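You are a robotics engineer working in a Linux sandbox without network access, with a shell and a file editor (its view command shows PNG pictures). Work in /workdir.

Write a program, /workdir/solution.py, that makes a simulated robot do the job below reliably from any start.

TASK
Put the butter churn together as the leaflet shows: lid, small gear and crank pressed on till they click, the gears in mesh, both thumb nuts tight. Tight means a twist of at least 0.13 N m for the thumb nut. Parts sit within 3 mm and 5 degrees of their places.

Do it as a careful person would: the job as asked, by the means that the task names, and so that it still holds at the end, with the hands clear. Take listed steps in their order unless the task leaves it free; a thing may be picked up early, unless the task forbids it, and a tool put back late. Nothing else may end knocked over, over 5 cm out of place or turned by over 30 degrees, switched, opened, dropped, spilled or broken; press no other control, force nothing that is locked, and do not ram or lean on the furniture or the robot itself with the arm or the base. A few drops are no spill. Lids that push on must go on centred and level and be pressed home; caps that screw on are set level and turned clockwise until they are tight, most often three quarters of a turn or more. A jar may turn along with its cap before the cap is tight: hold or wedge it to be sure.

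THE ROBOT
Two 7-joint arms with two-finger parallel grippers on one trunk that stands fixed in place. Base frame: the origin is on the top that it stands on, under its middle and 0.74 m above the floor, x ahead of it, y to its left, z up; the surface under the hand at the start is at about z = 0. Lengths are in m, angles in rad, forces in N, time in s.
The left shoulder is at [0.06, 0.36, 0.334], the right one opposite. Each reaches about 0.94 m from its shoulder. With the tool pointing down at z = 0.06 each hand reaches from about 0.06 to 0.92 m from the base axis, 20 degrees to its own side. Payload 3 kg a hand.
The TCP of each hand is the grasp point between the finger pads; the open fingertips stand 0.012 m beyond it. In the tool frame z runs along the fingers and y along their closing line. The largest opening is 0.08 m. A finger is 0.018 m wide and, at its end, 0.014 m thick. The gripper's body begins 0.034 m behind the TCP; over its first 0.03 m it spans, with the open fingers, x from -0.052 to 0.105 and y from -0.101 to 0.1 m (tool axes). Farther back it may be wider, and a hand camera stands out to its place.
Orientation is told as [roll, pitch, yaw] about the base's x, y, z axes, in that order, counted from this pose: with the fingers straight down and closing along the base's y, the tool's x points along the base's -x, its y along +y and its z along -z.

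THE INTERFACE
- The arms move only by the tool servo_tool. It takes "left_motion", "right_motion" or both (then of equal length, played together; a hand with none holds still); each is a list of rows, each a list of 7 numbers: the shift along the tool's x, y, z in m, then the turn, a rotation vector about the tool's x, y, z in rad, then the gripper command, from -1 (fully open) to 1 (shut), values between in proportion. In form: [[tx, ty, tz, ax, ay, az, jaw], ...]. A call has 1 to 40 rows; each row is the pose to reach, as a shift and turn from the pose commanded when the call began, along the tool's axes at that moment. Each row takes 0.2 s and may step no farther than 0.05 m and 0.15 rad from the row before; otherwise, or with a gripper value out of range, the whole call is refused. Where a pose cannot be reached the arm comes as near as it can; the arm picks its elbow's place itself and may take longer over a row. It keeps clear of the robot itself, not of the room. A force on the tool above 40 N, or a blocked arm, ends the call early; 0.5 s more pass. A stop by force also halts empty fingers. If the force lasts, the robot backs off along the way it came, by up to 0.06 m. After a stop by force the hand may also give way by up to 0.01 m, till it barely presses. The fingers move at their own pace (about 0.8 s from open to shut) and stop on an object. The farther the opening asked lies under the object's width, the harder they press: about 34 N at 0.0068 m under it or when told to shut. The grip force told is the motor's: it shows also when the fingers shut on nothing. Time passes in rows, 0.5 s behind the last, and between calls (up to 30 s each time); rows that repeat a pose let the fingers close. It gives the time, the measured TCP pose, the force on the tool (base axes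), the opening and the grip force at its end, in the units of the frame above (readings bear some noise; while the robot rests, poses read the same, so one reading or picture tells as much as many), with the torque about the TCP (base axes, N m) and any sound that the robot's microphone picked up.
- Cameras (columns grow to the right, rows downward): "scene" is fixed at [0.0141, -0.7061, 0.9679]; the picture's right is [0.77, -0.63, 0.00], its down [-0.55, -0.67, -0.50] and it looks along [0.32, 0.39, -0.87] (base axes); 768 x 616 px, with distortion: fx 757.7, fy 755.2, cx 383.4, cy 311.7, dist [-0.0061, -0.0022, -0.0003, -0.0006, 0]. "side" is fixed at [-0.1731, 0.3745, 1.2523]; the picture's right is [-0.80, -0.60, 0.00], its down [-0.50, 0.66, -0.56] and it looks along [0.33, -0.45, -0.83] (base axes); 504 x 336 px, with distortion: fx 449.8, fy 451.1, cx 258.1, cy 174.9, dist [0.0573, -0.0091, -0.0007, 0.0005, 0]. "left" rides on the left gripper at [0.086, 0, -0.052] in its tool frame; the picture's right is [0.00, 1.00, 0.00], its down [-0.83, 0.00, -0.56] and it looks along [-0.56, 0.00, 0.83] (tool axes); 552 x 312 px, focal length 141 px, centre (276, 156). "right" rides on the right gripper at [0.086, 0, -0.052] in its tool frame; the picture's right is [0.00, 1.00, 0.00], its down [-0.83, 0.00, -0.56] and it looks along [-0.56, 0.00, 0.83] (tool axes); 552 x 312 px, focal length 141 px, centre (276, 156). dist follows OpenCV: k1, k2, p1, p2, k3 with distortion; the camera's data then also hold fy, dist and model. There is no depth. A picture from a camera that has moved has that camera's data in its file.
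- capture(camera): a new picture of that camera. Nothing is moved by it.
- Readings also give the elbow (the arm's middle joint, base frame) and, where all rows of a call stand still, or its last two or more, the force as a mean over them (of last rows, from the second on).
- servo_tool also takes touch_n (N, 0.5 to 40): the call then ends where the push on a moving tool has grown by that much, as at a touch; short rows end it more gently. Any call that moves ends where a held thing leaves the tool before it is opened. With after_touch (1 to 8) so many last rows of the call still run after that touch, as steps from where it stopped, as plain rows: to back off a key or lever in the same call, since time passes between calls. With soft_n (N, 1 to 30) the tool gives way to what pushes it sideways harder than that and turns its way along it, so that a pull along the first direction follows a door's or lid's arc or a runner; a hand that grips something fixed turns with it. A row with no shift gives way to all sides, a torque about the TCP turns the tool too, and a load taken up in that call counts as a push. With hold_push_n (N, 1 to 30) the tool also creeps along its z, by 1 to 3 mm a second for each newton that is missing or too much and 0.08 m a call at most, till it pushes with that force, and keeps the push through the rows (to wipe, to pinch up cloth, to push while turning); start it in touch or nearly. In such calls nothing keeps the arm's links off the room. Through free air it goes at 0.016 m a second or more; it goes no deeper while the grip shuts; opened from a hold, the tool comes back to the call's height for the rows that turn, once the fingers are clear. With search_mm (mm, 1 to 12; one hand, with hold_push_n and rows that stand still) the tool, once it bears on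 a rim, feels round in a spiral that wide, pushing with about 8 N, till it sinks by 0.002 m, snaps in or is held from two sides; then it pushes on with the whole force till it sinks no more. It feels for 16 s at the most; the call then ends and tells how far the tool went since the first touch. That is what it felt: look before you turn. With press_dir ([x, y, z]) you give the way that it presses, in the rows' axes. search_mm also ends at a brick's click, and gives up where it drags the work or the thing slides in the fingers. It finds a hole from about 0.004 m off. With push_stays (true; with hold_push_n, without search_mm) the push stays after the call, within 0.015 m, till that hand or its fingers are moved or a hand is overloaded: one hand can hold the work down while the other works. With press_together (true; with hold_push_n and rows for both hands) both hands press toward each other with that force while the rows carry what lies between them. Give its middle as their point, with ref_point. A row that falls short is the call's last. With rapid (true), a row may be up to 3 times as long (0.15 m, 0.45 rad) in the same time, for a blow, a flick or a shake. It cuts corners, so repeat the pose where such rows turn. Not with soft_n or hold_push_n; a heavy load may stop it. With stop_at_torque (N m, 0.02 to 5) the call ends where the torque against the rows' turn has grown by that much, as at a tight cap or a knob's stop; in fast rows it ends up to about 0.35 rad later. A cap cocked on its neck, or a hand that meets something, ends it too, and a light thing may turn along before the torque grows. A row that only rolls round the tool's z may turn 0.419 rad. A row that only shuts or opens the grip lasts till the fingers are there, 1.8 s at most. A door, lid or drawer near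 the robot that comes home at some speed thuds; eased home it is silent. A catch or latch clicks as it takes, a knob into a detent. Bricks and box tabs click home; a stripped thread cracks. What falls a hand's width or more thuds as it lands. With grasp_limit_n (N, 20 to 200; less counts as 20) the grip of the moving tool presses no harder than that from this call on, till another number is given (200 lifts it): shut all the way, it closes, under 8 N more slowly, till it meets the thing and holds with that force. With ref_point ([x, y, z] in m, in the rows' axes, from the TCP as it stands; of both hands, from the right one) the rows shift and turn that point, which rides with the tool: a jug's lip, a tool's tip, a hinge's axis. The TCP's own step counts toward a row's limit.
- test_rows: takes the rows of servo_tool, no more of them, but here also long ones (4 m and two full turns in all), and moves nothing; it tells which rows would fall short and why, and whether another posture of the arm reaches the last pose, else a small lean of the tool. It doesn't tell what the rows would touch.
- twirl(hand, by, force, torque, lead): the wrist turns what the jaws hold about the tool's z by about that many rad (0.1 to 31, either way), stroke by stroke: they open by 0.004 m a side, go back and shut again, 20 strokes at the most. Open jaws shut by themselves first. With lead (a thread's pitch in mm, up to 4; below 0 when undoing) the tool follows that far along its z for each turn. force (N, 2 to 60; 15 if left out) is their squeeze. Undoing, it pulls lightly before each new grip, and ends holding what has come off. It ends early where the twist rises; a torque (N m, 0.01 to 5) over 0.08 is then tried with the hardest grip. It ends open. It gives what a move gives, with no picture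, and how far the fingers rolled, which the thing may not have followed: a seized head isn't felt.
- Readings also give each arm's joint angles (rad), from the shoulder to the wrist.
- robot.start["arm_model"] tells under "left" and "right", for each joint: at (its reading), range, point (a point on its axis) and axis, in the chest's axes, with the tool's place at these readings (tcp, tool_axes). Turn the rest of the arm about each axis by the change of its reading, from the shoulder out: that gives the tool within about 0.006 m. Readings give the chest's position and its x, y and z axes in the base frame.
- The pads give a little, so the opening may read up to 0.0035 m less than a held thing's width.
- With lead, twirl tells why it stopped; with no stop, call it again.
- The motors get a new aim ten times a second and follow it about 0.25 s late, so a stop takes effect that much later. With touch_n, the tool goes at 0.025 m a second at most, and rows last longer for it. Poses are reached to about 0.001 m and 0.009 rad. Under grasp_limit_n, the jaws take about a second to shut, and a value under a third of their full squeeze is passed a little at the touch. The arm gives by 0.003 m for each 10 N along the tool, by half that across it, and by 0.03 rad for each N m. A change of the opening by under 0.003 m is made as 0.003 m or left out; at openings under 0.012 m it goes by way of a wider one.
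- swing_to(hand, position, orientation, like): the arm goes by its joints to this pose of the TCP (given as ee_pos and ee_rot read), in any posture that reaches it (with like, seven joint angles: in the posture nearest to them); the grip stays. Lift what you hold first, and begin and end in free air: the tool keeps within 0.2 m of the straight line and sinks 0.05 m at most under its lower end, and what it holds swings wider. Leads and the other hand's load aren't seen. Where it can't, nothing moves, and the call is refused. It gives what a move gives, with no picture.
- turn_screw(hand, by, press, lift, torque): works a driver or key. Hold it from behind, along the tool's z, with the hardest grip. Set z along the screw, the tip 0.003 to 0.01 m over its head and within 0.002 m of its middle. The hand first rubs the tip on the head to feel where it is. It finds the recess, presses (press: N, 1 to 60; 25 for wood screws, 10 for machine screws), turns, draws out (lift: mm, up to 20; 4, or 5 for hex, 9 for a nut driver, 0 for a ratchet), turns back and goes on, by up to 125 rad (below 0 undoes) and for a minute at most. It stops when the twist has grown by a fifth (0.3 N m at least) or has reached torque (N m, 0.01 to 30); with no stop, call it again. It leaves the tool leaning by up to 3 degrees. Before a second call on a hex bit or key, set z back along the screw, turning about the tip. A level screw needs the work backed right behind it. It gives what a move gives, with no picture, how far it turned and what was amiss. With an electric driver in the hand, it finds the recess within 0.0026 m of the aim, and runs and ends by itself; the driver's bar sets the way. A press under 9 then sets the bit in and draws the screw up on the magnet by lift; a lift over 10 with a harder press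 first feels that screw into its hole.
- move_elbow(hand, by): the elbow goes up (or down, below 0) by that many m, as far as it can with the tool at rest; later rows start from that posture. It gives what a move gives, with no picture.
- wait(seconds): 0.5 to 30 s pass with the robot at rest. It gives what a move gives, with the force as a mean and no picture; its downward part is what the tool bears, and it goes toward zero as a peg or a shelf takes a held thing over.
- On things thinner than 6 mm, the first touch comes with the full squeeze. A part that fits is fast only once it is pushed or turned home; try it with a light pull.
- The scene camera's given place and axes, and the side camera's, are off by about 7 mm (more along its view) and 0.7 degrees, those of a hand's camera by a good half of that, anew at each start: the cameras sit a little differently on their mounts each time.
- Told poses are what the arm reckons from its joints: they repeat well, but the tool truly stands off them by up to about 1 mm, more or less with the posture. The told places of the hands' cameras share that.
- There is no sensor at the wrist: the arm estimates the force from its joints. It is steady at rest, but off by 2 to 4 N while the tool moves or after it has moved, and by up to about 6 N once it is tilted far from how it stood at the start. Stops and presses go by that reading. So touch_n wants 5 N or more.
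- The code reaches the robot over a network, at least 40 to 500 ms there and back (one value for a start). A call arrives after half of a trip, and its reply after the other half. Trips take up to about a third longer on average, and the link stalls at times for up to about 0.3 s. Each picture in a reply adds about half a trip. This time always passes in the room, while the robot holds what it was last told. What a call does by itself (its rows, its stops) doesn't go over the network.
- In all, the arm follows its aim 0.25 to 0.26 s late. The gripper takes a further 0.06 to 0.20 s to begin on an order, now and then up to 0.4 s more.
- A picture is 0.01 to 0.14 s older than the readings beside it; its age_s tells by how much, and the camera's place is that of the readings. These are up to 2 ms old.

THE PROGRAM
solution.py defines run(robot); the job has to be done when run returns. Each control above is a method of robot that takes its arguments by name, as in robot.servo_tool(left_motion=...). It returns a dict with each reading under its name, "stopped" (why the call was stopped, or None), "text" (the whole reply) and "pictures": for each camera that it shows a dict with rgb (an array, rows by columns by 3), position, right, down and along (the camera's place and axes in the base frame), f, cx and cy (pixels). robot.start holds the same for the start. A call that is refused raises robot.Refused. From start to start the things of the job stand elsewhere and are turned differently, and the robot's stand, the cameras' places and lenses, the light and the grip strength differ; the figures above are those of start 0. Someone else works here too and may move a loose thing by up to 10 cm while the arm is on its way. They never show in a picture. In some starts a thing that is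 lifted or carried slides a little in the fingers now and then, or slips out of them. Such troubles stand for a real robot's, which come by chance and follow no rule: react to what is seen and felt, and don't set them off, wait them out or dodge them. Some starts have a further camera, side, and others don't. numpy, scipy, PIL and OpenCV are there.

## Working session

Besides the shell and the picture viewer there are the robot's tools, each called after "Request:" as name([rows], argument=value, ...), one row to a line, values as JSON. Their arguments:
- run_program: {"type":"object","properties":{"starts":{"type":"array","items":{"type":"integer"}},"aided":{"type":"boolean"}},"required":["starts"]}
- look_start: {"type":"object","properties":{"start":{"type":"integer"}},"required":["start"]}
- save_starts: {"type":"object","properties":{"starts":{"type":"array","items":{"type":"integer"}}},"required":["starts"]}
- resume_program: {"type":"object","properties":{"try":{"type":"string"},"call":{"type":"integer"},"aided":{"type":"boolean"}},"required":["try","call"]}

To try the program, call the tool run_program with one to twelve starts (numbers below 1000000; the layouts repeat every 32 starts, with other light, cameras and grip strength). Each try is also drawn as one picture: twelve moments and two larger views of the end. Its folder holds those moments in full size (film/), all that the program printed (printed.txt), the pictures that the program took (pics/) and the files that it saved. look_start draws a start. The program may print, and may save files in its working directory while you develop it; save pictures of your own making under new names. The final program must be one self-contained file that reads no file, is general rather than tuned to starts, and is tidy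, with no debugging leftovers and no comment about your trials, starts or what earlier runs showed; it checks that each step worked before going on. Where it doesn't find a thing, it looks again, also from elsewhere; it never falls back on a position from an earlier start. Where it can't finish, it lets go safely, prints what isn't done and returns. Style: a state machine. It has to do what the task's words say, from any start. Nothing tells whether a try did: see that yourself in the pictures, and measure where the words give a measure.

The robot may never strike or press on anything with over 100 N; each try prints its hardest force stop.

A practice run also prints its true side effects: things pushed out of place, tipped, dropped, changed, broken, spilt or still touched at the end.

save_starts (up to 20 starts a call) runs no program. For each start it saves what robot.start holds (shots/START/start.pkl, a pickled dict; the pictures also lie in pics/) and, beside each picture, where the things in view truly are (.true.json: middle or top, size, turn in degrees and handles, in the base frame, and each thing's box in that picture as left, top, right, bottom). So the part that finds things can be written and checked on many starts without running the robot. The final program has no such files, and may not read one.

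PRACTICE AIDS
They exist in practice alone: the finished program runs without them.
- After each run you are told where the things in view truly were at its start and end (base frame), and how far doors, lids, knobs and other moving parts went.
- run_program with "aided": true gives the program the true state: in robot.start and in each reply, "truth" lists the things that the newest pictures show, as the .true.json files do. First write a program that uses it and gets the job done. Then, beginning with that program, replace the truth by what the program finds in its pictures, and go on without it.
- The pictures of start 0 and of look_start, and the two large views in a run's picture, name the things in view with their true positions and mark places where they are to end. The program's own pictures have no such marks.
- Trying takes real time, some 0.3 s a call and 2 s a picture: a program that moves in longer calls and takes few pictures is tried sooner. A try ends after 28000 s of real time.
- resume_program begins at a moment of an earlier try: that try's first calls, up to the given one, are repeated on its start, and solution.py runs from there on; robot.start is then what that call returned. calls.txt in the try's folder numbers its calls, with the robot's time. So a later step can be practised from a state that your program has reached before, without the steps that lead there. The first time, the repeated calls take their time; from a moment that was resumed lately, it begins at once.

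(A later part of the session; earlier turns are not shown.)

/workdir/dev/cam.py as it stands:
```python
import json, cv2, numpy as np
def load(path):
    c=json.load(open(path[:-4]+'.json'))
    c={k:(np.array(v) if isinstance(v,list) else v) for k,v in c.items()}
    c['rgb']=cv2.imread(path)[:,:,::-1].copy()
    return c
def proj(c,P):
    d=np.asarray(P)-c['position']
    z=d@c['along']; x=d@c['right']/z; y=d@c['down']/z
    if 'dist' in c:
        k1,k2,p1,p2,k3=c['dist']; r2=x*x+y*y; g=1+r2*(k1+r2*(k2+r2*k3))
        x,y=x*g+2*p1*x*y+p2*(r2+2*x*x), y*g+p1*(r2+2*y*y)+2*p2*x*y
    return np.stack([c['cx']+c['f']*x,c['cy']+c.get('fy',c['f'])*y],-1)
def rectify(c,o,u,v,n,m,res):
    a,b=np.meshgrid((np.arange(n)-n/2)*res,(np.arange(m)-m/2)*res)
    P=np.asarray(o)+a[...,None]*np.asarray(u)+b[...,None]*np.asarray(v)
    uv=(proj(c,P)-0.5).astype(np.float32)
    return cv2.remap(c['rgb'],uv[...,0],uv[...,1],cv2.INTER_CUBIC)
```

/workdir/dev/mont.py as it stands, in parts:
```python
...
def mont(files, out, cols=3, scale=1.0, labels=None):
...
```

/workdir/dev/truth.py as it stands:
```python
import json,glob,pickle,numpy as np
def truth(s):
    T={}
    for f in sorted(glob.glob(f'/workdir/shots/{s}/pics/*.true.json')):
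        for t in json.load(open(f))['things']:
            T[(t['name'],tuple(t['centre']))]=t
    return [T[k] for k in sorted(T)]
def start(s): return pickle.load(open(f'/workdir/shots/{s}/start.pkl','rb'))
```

Request:
run_program(starts=[0,32])

```text
start 0: the program ran to its end; ended at 116 s after 90 calls; force stops 2, the hardest at 40 N; side effects: none; picture: runs/006_start0/film.png
truly, at the start (base frame, m): butter churn jar middle [0.231, -0.254, 0.063], turned 158.0 degrees; maple paddle middle [0.492, -0.096, 0.074], turned 70.0 degrees; large gear middle [0.193, 0.073, 0.029], turned 67.0 degrees; gear bridge middle [0.324, -0.418, 0.005], turned -81.0 degrees; black sleeve middle [0.442, -0.193, 0.016], turned 138.0 degrees; black sleeve middle [0.367, 0.088, 0.016], turned 110.0 degrees; butter churn lid middle [0.479, -0.311, 0.034], turned -101.0 degrees; small gear middle [0.272, 0.155, 0.008], turned 104.0 degrees; thumb nut middle [0.529, -0.48, 0.007], turned 94.0 degrees; thumb nut middle [0.539, -0.596, 0.007], turned 161.0 degrees; butter churn crank middle [0.226, -0.581, 0.012], turned 96.0 degrees; butter churn leaflet middle [0.686, -0.265, 0.133], turned -89.0 degrees
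truly, at the end (base frame, m): butter churn jar middle [0.231, -0.254, 0.063], turned 158.0 degrees; maple paddle middle [0.492, -0.096, 0.074], turned 70.0 degrees; large gear middle [0.193, 0.073, 0.029], turned 67.0 degrees; gear bridge middle [0.324, -0.418, 0.005], turned -81.0 degrees; black sleeve middle [0.442, -0.193, 0.016], turned 138.0 degrees; black sleeve middle [0.367, 0.088, 0.016], turned 110.0 degrees; butter churn lid middle [0.479, -0.311, 0.034], turned -101.0 degrees; small gear middle [0.272, 0.155, 0.008], turned 104.0 degrees; thumb nut middle [0.529, -0.48, 0.007], turned 94.0 degrees; thumb nut middle [0.539, -0.596, 0.007], turned 161.0 degrees; butter churn crank middle [0.226, -0.581, 0.012], turned 96.0 degrees; butter churn leaflet middle [0.686, -0.265, 0.133], turned -89.0 degrees
 t=99.6 left p=[0.4063 0.146  0.4137] err=[0. 0. 0.] rpy=[-0.293 -0.787 -0.888] F=[1.5 2.3 1.5] M=[ 0.06  0.12 -0.04] gap=0.0797 gf=0.1 q=[ 0.974 -0.873 -0.538  2.779  0.312  0.564 -0.75 ] stop=stopped in row 12 (left hand): the arm was blocked; the commanded pose is now the measured one
 t=103.5 left p=[0.4067 0.1461 0.4139] err=[0. 0. 0.] rpy=[-0.293 -0.79  -0.89 ] F=[1.4 2.3 0.9] M=[-0.04 -0.04 -0.2 ] gap=0.0797 gf=0.0 q=[ 0.935 -0.853 -0.499  2.775  0.379  0.574 -0.799] stop=stopped in row 2 (left hand): the arm was blocked (forearm on something outside); the commanded pose is now the measured one
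 t=107.8 left p=[0.4001 0.0064 0.4354] err=[ 0.1 -0.1 -0.6] rpy=[-0.007 -1.131 -1.564] F=[3.3 4.3 1.4] M=[ 0.    0.07 -0.24] gap=0.0797 gf=0.0 q=[ 1.696 -0.831 -0.904  2.618  0.586  0.293 -1.377] stop=None
 t=111.3 left p=[0.4    0.0062 0.4353] err=[ 0.  -0.3 -0.7] rpy=[-0.007 -1.131 -1.564] F=[3.4 4.3 1.4] M=[-0.01  0.07 -0.24] gap=0.0797 gf=0.1 q=[ 1.696 -0.829 -0.904  2.618  0.588  0.293 -1.375] stop=None

start 32: the program ran to its end; ended at 114 s after 90 calls; force stops 2, the hardest at 40 N; side effects: pressed on wall summer west with the arm or base; picture: runs/006_start32/film.png
truly, at the start (base frame, m): butter churn jar middle [0.231, -0.254, 0.063], turned 158.0 degrees; maple paddle middle [0.492, -0.096, 0.074], turned 70.0 degrees; large gear middle [0.193, 0.073, 0.029], turned 67.0 degrees; gear bridge middle [0.324, -0.418, 0.005], turned -81.0 degrees; black sleeve middle [0.442, -0.193, 0.016], turned 138.0 degrees; black sleeve middle [0.367, 0.088, 0.016], turned 110.0 degrees; butter churn lid middle [0.479, -0.311, 0.034], turned -101.0 degrees; small gear middle [0.272, 0.155, 0.008], turned 104.0 degrees; thumb nut middle [0.529, -0.48, 0.007], turned 94.0 degrees; thumb nut middle [0.539, -0.596, 0.007], turned 161.0 degrees; butter churn crank middle [0.226, -0.581, 0.012], turned 96.0 degrees; butter churn leaflet middle [0.686, -0.265, 0.133], turned -89.0 degrees
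truly, at the end (base frame, m): butter churn jar middle [0.231, -0.254, 0.063], turned 158.0 degrees; maple paddle middle [0.492, -0.096, 0.074], turned 70.0 degrees; large gear middle [0.193, 0.073, 0.029], turned 67.0 degrees; gear bridge middle [0.324, -0.418, 0.005], turned -81.0 degrees; black sleeve middle [0.442, -0.193, 0.016], turned 138.0 degrees; black sleeve middle [0.367, 0.088, 0.016], turned 110.0 degrees; butter churn lid middle [0.479, -0.311, 0.034], turned -101.0 degrees; small gear middle [0.272, 0.155, 0.008], turned 104.0 degrees; thumb nut middle [0.529, -0.48, 0.007], turned 94.0 degrees; thumb nut middle [0.539, -0.596, 0.007], turned 161.0 degrees; butter churn crank middle [0.226, -0.581, 0.012], turned 96.0 degrees; butter churn leaflet middle [0.686, -0.265, 0.133], turned -89.0 degrees
 t=97.5 left p=[0.407 0.139 0.41 ] err=[0. 0. 0.] rpy=[-0.279 -0.797 -0.914] F=[-2.5  0.8 -1.9] M=[-0.21 -0.22  0.22] gap=0.0798 gf=0.2 q=[ 1.009 -0.86  -0.555  2.78   0.307  0.534 -0.763] stop=stopped in row 12 (left hand): the arm was blocked; the commanded pose is now the measured one
 t=101.4 left p=[0.4074 0.1377 0.4101] err=[0. 0. 0.] rpy=[-0.274 -0.803 -0.925] F=[-1.5 -0.9 -1.6] M=[-0.07 -0.14  0.28] gap=0.0798 gf=0.0 q=[ 0.981 -0.843 -0.524  2.775  0.368  0.539 -0.813] stop=stopped in row 2 (left hand): the arm was blocked (forearm on something outside); the commanded pose is now the measured one
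 t=105.6 left p=[0.4004 0.0063 0.4353] err=[ 0.4 -0.2 -0.7] rpy=[-0.004 -1.131 -1.566] F=[-2.   1.2 -3. ] M=[-0.36 -0.12  0.2 ] gap=0.0798 gf=0.0 q=[ 1.707 -0.841 -0.916  2.621  0.55   0.284 -1.349] stop=None
 t=109.0 left p=[0.4004 0.0065 0.4354] err=[ 0.4 -0.  -0.6] rpy=[-0.005 -1.131 -1.566] F=[-2.   1.2 -3. ] M=[-0.37 -0.11  0.2 ] gap=0.0798 gf=0.1 q=[ 1.707 -0.841 -0.916  2.621  0.55   0.284 -1.349] stop=None
```

View /workdir/runs/006_start32/film.png

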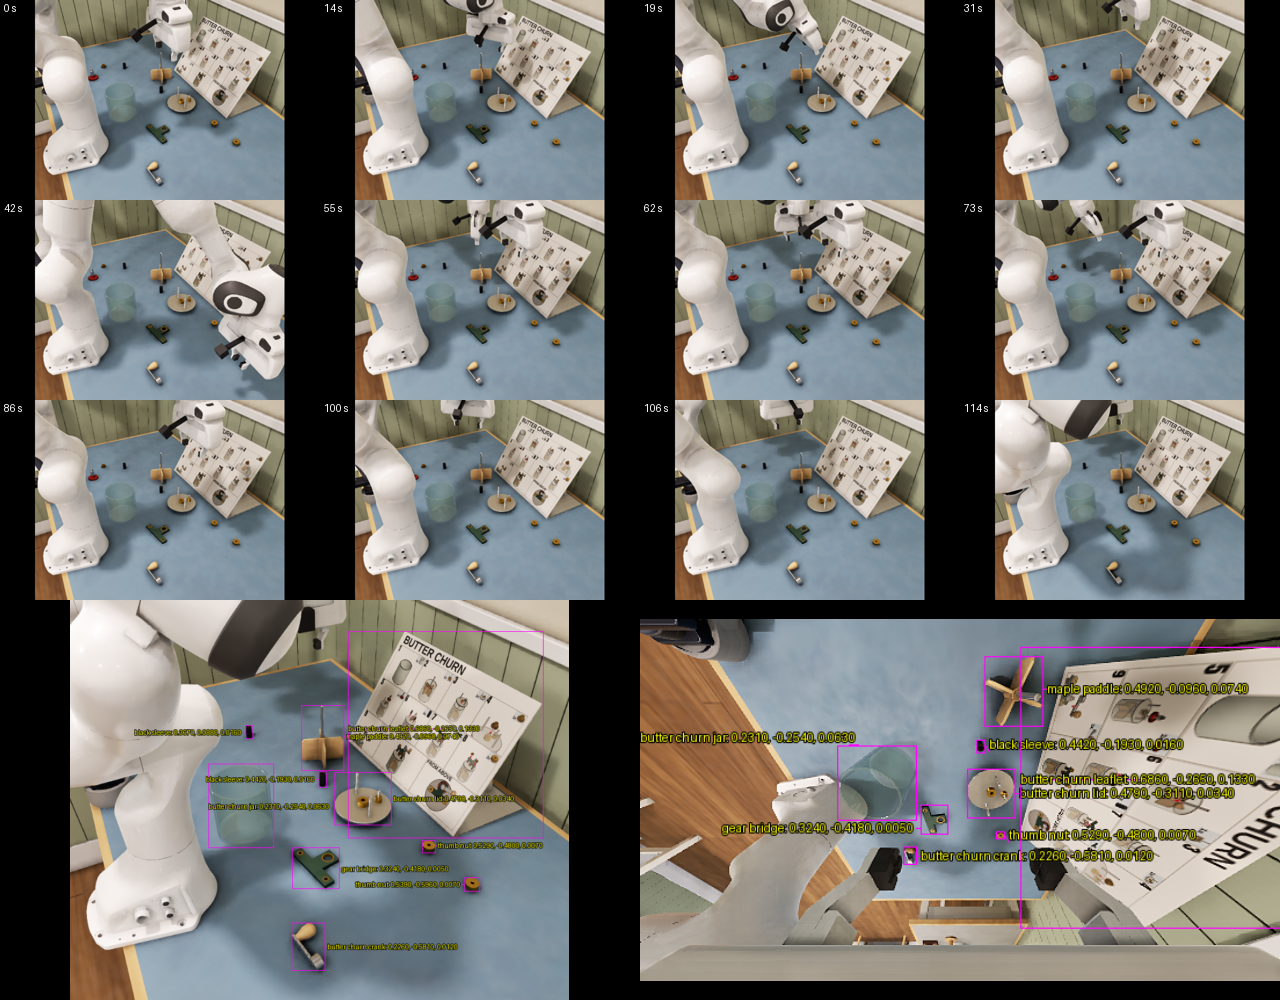

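```bash
cd /workdir; python3 - <<'E'
import sys; sys.path.insert(0,'dev')
from cam import *; from mont import mont
import pickle
log=pickle.load(open('runs/006_start0/log.pkl','rb'))
ims=[l[2]['rgb'][::-1,::-1,::-1].copy() for l in log if l[0]=='other']
mont(ims[1:],'dev/a.png',2,1.7)
E
```

```text
(no output)
```

View /workdir/dev/a.png

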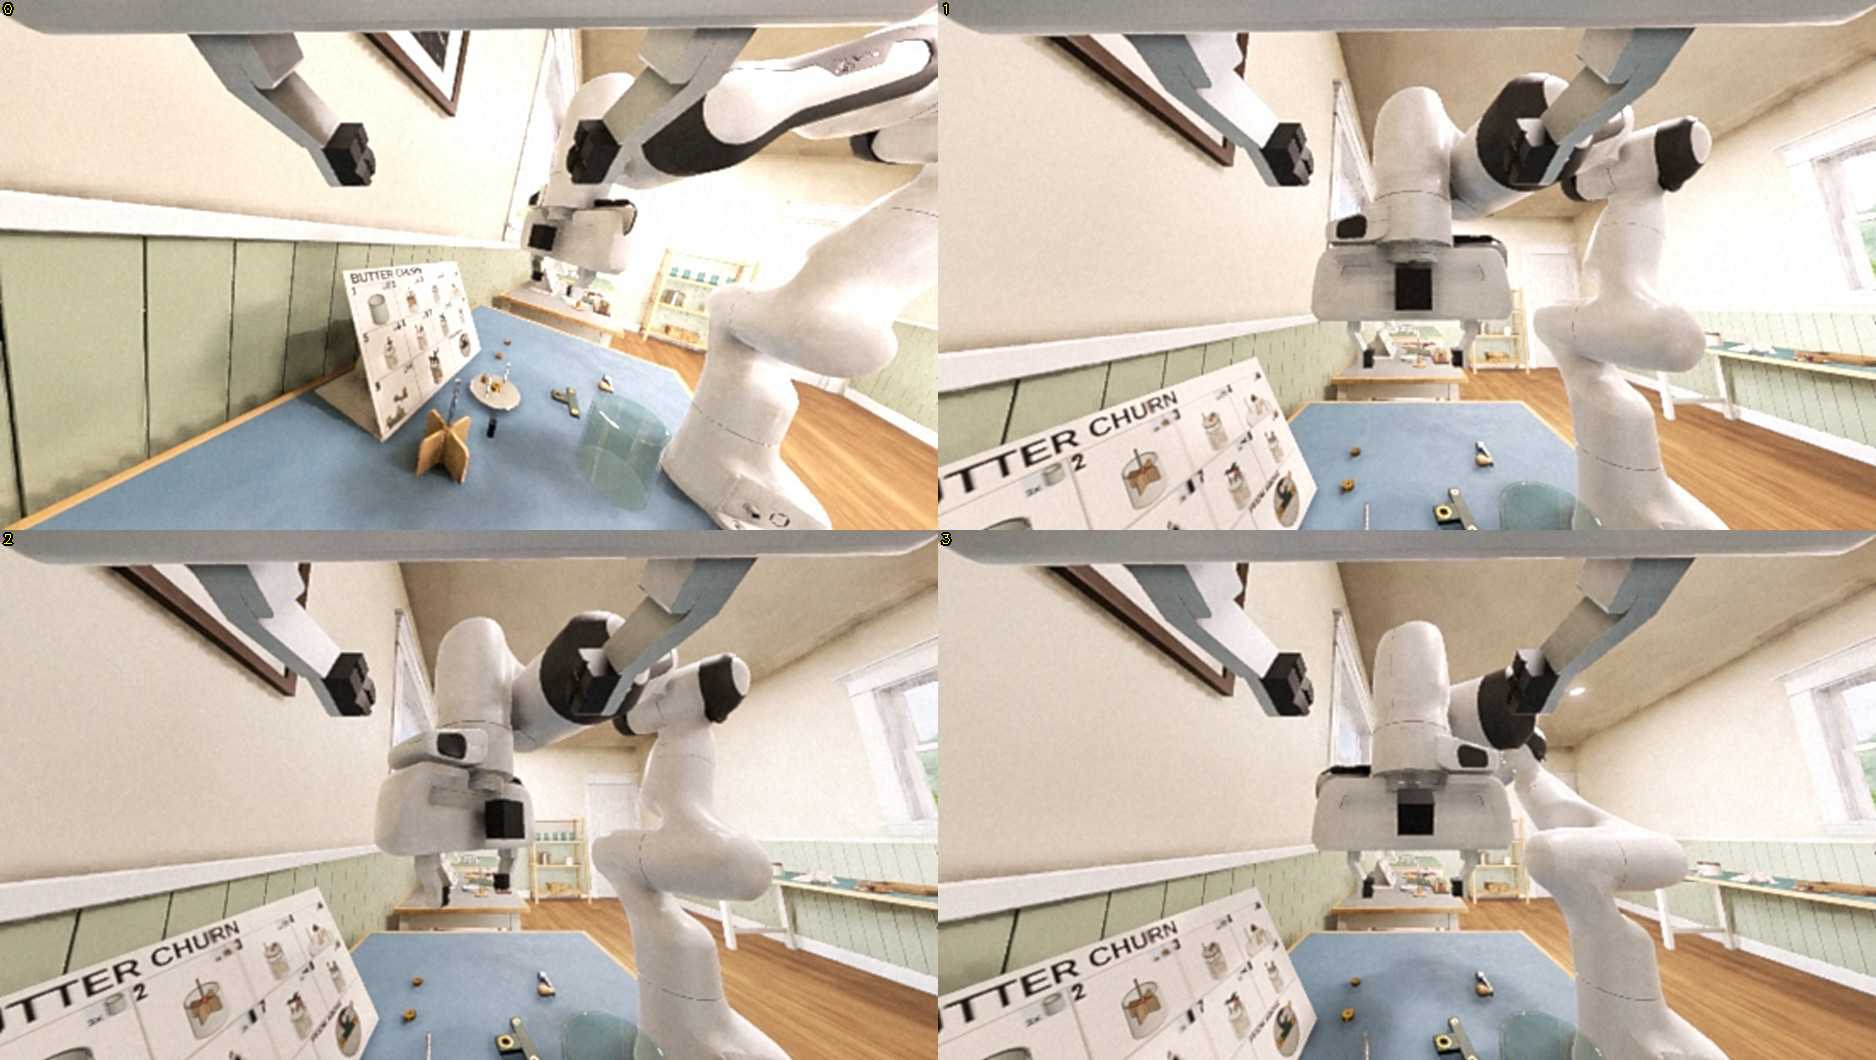

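```bash
cd /workdir; python3 - <<'E'
import sys; sys.path.insert(0,'dev')
from cam import *; from mont import mont
from truth import *
def top(s):
    st=start(s); res=0.004; n,m=520,330
    a,b=np.meshgrid((np.arange(n)-n/2)*res,(np.arange(m)-m/2)*res)
    P=np.stack([0.42-b,-a,0*a],-1)
    best=np.zeros((m,n,3),np.uint8); sc=np.full((m,n),-9.)
    for k,c in st['pictures'].items():
        uv=(proj(c,P)-0.5).astype(np.float32); z=(P-c['position'])@c['along']
        im=cv2.remap(c['rgb'],uv[...,0],uv[...,1],cv2.INTER_LINEAR)
        ok=(z>0.05)&(uv[...,0]>0)&(uv[...,1]>0)&(uv[...,0]<c['rgb'].shape[1]-1)&(uv[...,1]<c['rgb'].shape[0]-1)
        f=im.astype(float)+1
        s_=np.where(ok,np.minimum(np.log(f[...,2]/f[...,0]),0.1)*(np.log(f[...,2]/f[...,0])>0.05)+{'scene':0.03,'side':0.02}.get(k,0),-10)
        up=s_>sc; best[up]=im[up]; sc[up]=s_[up]
    best=best[:,:,::-1].copy()
    px=lambda x,y:(int(n/2-y/res),int(m/2-(x-0.42)/res))
    for x in np.arange(-0.2,1.01,0.2): cv2.line(best,px(x,-1),px(x,1),(255,255,255) ,1) if abs(x-0.8)<0.01 or abs(x)<0.01 else None
    for y in (-0.8,0,0.6): cv2.line(best,px(-0.2,y),px(1,y),(255,255,255),1)
    for y in (0.36,-0.36): cv2.circle(best,px(0.06,y),15,(0,0,255),1)
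    return best
S=[0,1,2,3,5,6,7,12,13,19,22,28]
mont([top(s) for s in S],'dev/a.png',3,1.2,[str(s) for s in S])
E
```

```text
(no output)
```

View /workdir/dev/a.png

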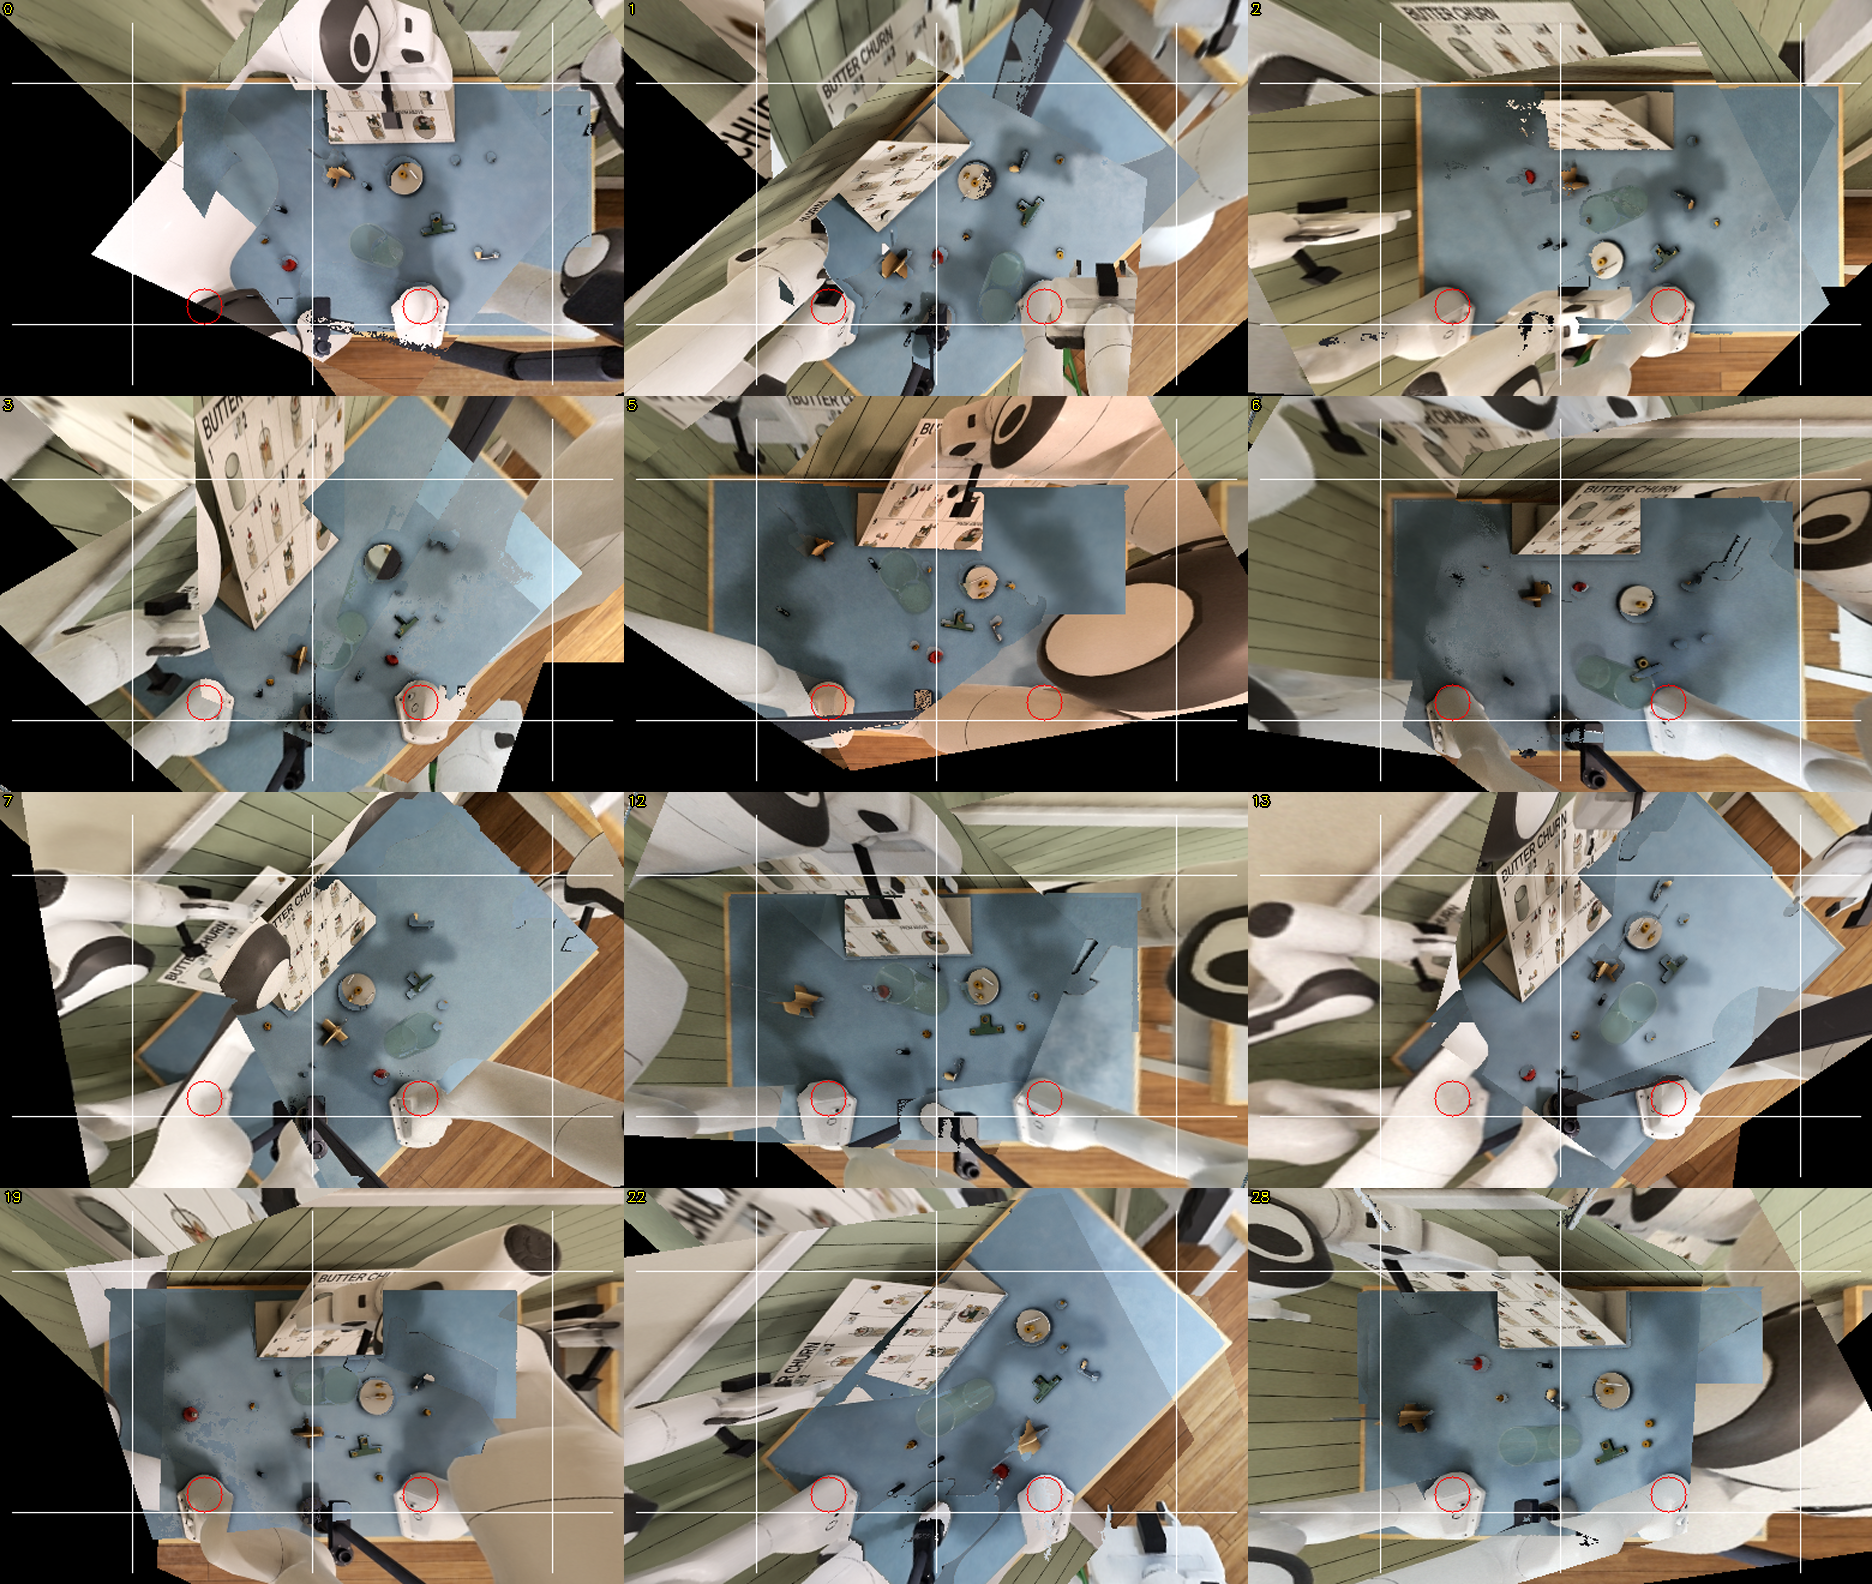

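```bash
cd /workdir; cat > dev/ba.py <<'E'
import sys; sys.path.insert(0,'/workdir/dev')
import numpy as np, cv2, pickle
from scipy.spatial.transform import Rotation as Rot
from scipy.optimize import least_squares
from scipy.sparse import lil_matrix
CAM=np.array([0.086,0,-0.052])
a=np.arctan2(0.56,0.8283)
def camR(c): return np.stack([c['right'],c['down'],c['along']],1)
def corrected(c,x):
    """x: shift in camera axes (m), turn in camera axes"""
    R=camR(c); d=dict(c); R2=R@Rot.from_rotvec(x[3:6]).as_matrix()
    d['position']=c['position']+R@x[:3]; d['right'],d['down'],d['along']=R2.T
    return d
def tracks(pics):
    sift=cv2.SIFT_create(contrastThreshold=0.015,enable_precise_upscale=True)
    K=[]
    for c in pics:
        g=cv2.cvtColor(c['rgb'],cv2.COLOR_RGB2GRAY); m=np.full(g.shape,255,np.uint8); m[185:,100:450]=0; m[255:]=0
        k,d=sift.detectAndCompute(g,m); K.append((np.array([p.pt for p in k])+0.5,d))
    M=[]
    bf=cv2.BFMatcher()
    for i in range(len(pics)):
        for j in range(i+1,len(pics)):
            for m,n in bf.knnMatch(K[i][1],K[j][1],k=2):
                if m.distance<0.7*n.distance: M.append((i,j,*K[i][0][m.queryIdx],*K[j][0][m.trainIdx]))
    return np.array(M)
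def solve(pics,verbose=True,free=()):
    M=tracks(pics); I=M[:,0].astype(int); J=M[:,1].astype(int)
    def res(x):
        cs=[corrected(c,x) for c in pics]
        P=np.array([c['position'] for c in cs]); R=np.array([camR(c) for c in cs])
        f=141.3*(1+(x[6] if len(x)>6 else 0)); cx=276+(x[7] if len(x)>7 else 0); cy=156+(x[8] if len(x)>7 else 0)
        u=np.einsum('nij,nj->ni',R[I],np.c_[(M[:,2]-cx)/f,(M[:,3]-cy)/f,np.ones(len(M))])
        v=np.einsum('nij,nj->ni',R[J],np.c_[(M[:,4]-cx)/f,(M[:,5]-cy)/f,np.ones(len(M))])
        b=P[J]-P[I]
        n1=np.cross(v,b); n2=np.cross(b,u)
        g1=np.einsum('nji,nj->ni',R[I],n1)[:,:2]; g2=np.einsum('nji,nj->ni',R[J],n2)[:,:2]
        return f*np.einsum('ni,ni->n',u,n1)/np.sqrt((g1**2).sum(1)+(g2**2).sum(1))
    x=np.zeros(6+len(free))
    sc=np.array([1e-3]*3+[1e-2]*3+[1e-2,1,1][:len(free)])
    for fs in (2,0.5,0.25):
        s=least_squares(res,x,loss='cauchy',f_scale=fs,x_scale=sc); x=s.x
    r=res(x); cov=np.linalg.inv(s.jac.T@s.jac)*0.25**2
    if verbose: print(len(M),'med',np.median(abs(r)).round(3),'t',(x[:3]*1e3).round(2),'r',np.degrees(x[3:6]).round(3),x[6:].round(4),'sd',(np.sqrt(np.diag(cov))[:6]*[1e3,1e3,1e3,57,57,57]).round(2))
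    return x
if __name__=='__main__':
    for run in sys.argv[1:]:
        log=pickle.load(open(run+'/log.pkl','rb'))
        for n in ('right','left'):
            pics=[l[2] for l in log if l[0]=='cal' and l[1]==n]
            print(run,n); solve(pics); solve(pics,free=(0,)); solve(pics,free=(0,1,2))
        l=log[0]; print(l[4].T@(l[2]['position']-l[3]), l[4].T@camR(l[2]))
E
python3 dev/ba.py runs/006_start0 runs/006_start32
```

```text
runs/006_start0 right
1970 med 0.295 t [ 2.9   0.18 -2.84] r [-0.253  0.145 -0.019] [] sd [0.09 0.24 0.18 0.04 0.02 0.03]
1970 med 0.292 t [ 3.02  0.1  -4.05] r [-0.272  0.12  -0.009] [0.0042] sd [0.11 0.24 0.57 0.04 0.02 0.03]
1970 med 0.296 t [ 3.04  0.12 -3.76] r [-0.228  0.17  -0.005] [ 0.0033  0.1567 -0.1107] sd [0.13 0.24 0.67 0.1  0.04 0.03]
runs/006_start0 left
1698 med 0.314 t [-0.16 -1.57  3.32] r [-0.39   0.362  0.575] [] sd [0.18 0.24 0.19 0.04 0.03 0.02]
1698 med 0.315 t [-0.17 -1.57  3.41] r [-0.39   0.366  0.574] [-0.0003] sd [0.19 0.24 0.46 0.04 0.03 0.02]
1698 med 0.304 t [ 1.09 -1.38  2.03] r [-0.526  0.32   0.529] [0.0049 0.4478 0.4235] sd [0.37 0.26 0.27 0.06 0.04 0.03]
[ 0.08602528 -0.000425   -0.0521    ] [[ 4.36028193e-04 -8.26744860e-01 -5.62568842e-01]
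 [ 1.00006837e+00  1.64506160e-03 -1.77422282e-03]
 [ 2.40000000e-03 -5.62600000e-01  8.26800000e-01]]
runs/006_start32 right
1276 med 0.303 t [-2.25  0.98  2.64] r [-0.491 -0.173 -0.19 ] [] sd [0.19 0.27 0.21 0.04 0.03 0.03]
1276 med 0.302 t [-3.55  1.01  3.08] r [-0.477  0.037 -0.144] [-0.0024] sd [0.28 0.27 0.3  0.04 0.05 0.03]
1276 med 0.312 t [-0.53  1.14  2.11] r [-0.506  0.006 -0.217] [0.0032 1.3216 0.1269] sd [0.04 0.27 0.45 0.12 0.04 0.03]
runs/006_start32 left
1587 med 0.342 t [0.14 4.35 4.72] r [ 0.109 -0.026 -0.002] [] sd [0.24 0.27 0.23 0.04 0.04 0.03]
1587 med 0.342 t [0.08 4.48 3.99] r [ 0.116 -0.021  0.007] [0.0024] sd [0.21 0.26 0.45 0.04 0.04 0.03]
1587 med 0.339 t [3.04 3.81 3.88] r [ 0.222 -0.125 -0.053] [ 0.005   1.1425 -0.4868] sd [0.05 0.21 0.6  0.08 0.05 0.03]
[ 0.08599345  0.00103549 -0.05182812] [[-6.48650803e-04 -8.26295729e-01 -5.63266473e-01]
 [ 9.99949853e-01 -6.45940620e-04 -3.32597869e-04]
 [-1.29730333e-06 -5.63353717e-01  8.26375121e-01]]
```

```bash
cd /workdir; python3 - <<'E'
import sys; sys.path.insert(0,'dev')
from cam import *; from mont import mont
import pickle
log=pickle.load(open('runs/006_start0/log.pkl','rb'))
F=[l for l in log if l[0]=='fing']
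print([l[5] for l in F])
ims=[]
for l in (F[0],F[2],F[4]):
    im=cv2.resize(l[2]['rgb'][180:290,110:330,::-1],None,fx=5,fy=5,interpolation=cv2.INTER_CUBIC)
    for u in range(120,330,20): cv2.putText(im,str(u),((u-110)*5-10,25),0,0.4,(0,255,255),1); cv2.line(im,((u-110)*5,0),((u-110)*5,10),(0,255,255))
    for v in range(190,290,10): cv2.putText(im,str(v),(12,(v-180)*5+4),0,0.4,(0,255,255),1); cv2.line(im,(0,(v-180)*5),(10,(v-180)*5),(0,255,255))
    ims.append(im)
mont(ims,'dev/a.png',1,1)
E
```

```text
[0.0801, 0.06, 0.0399, 0.0201, 0.0, 0.0801, 0.06, 0.0399, 0.0201, 0.0]
```

View /workdir/dev/a.png

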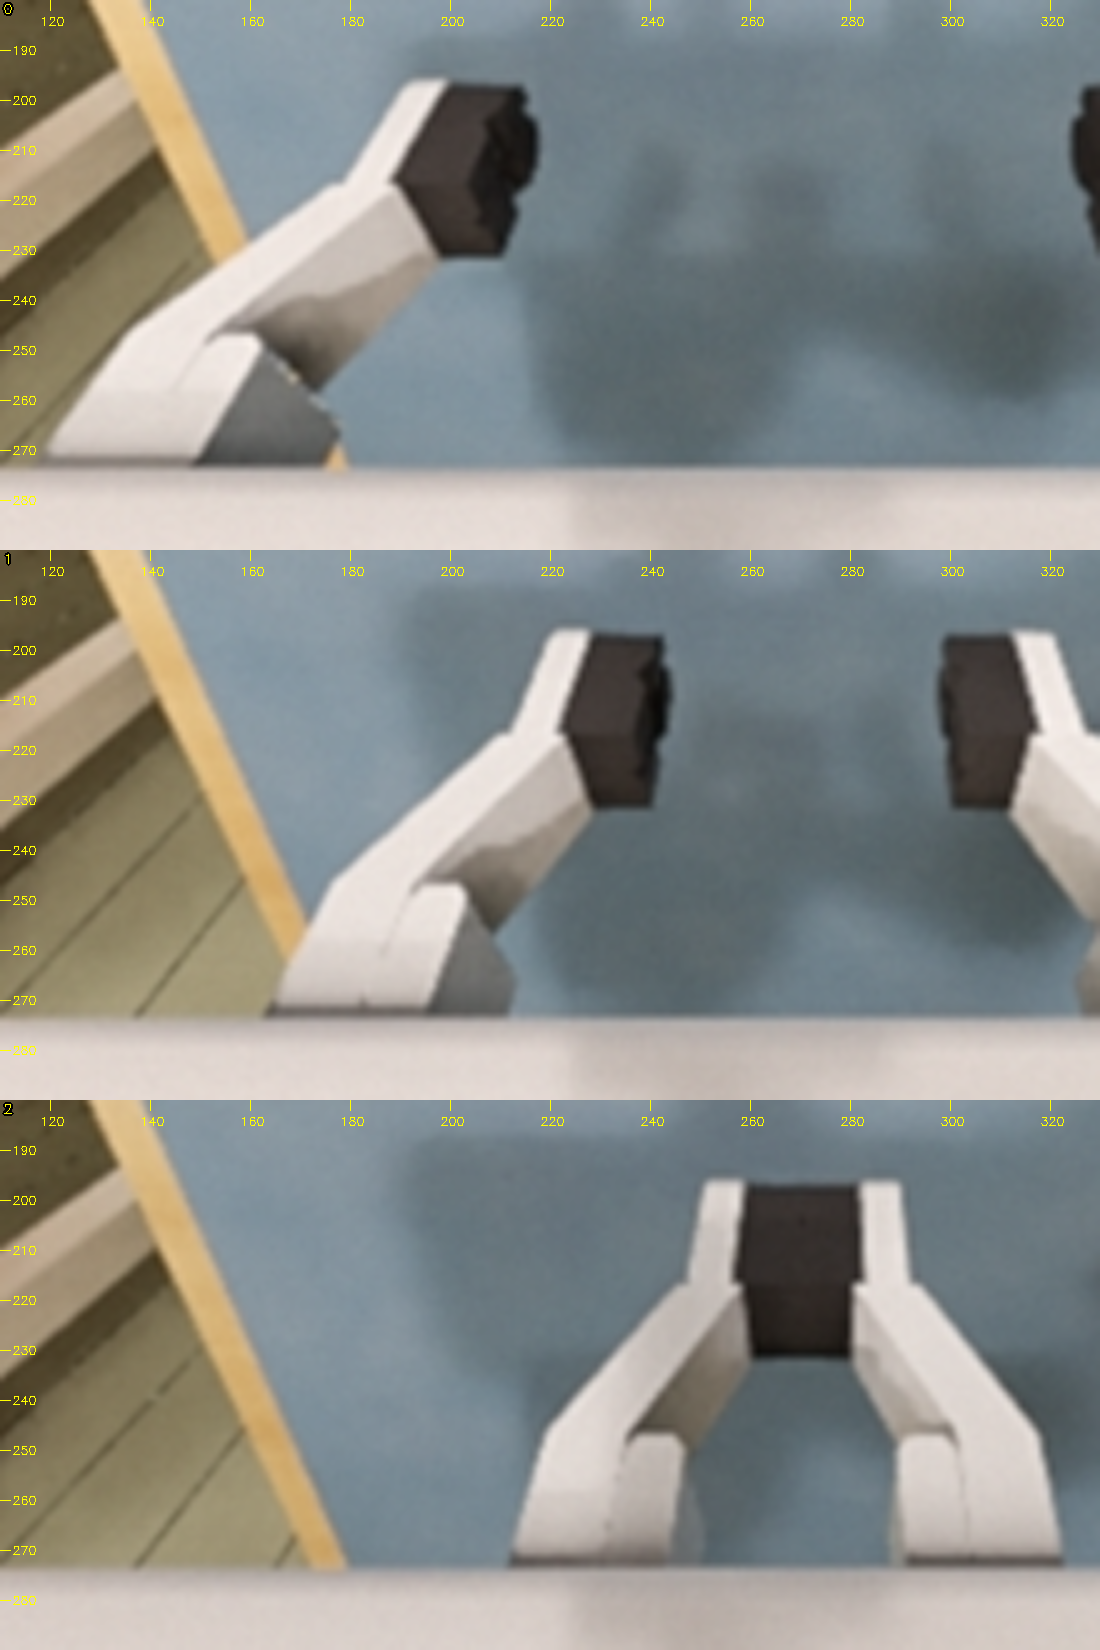

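```bash
cd /workdir; cat > dev/fing.py <<'E'
import sys; sys.path.insert(0,'/workdir/dev')
import numpy as np, cv2, pickle
from scipy.spatial.transform import Rotation as Rot
from scipy.optimize import least_squares
from truth import start
CAM=np.array([0.086,0,-0.052])
s_,c_=0.5606,0.8281
CR=np.array([[0,1,0],[-c_,0,-s_],[-s_,0,c_]]).T
def pr(x,P):
    R=CR@Rot.from_rotvec(x[3:]).as_matrix(); d=(P-CAM-x[:3])@R
    return d[:,:2]/d[:,2:]*141.3+[276,156]
def tri(x,uv1,uv2):
    R=CR@Rot.from_rotvec(x[3:]).as_matrix()
    z=141.3*0.02/(uv2[0]-uv1[0]); d=np.array([(uv1[0]-276)/141.3,(uv1[1]-156)/141.3,1])*z
    P=CAM+x[:3]+R@d; P[1]=-P[1]-0.04; return P
if __name__=='__main__':
    x=np.r_[CR@np.array([2.9,0.18,-2.84])*1e-3,np.radians([-0.253,0.145,-0.019])]
    for n,a,b in (('A',(199.5,196.3),(228.3,196.3)),('B',(214,197),(243,197)),('C',(188.5,216),(222,216)),('D',(198,231.5),(228,231.5)),('E',(210,231.5),(240,231.5)),('F',(191,196),(220,196)),('G',(179,216.5),(212,216.5)),('H',(175.5,217.5),(209,217.5)),('I',(136,246),(177,246)),('J',(119,271),(165,271)),('K',(173,257),(208,256))):
        print(n,(tri(x,a,b)*1e3).round(1))
    log=pickle.load(open('runs/006_start0/log.pkl','rb'))
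    L=[l for l in log if len(l)==7]
    print(np.mean([l[4].T@np.stack([l[2][k] for k in ('right','down','along')],1) for l in L],0).round(4), np.mean([l[4].T@(l[2]['position']-l[3]) for l in L],0).round(5),np.std([l[4].T@(l[2]['position']-l[3]) for l in L],0).round(5))
    print(np.mean([start(s)['pictures'][n]['along'] for s in range(32) for n in ('left','right')],0),np.std([start(s)['pictures'][n]['along'] for s in range(32) for n in ('left','right')],0))
E
python3 dev/fing.py
```

```text
A [ 8.9 10.  10.9]
B [ 9.  -0.4 10.1]
C [10.2  9.1 -4.9]
D [-7.4  8.8 -5. ]
E [-7.3  0.8 -5. ]
F [ 9.6 15.5 10.5]
G [ 8.8 15.7 -4.3]
H [ 9.4 16.9 -5.4]
I [ 12.2  25.2 -22.2]
J [ 11.4  25.2 -31.8]
K [ -5.9  15.7 -20.2]
[[-0.000e+00 -8.282e-01 -5.605e-01]
 [ 1.000e+00  3.000e-04 -5.000e-04]
 [ 6.000e-04 -5.605e-01  8.282e-01]] [ 8.636e-02 -4.000e-05 -5.209e-02] [0.0003  0.00044 0.00032]
[ 5.62381250e-01 -6.25000000e-06 -8.26879687e-01] [0.00099873 0.00100559 0.00068011]
```

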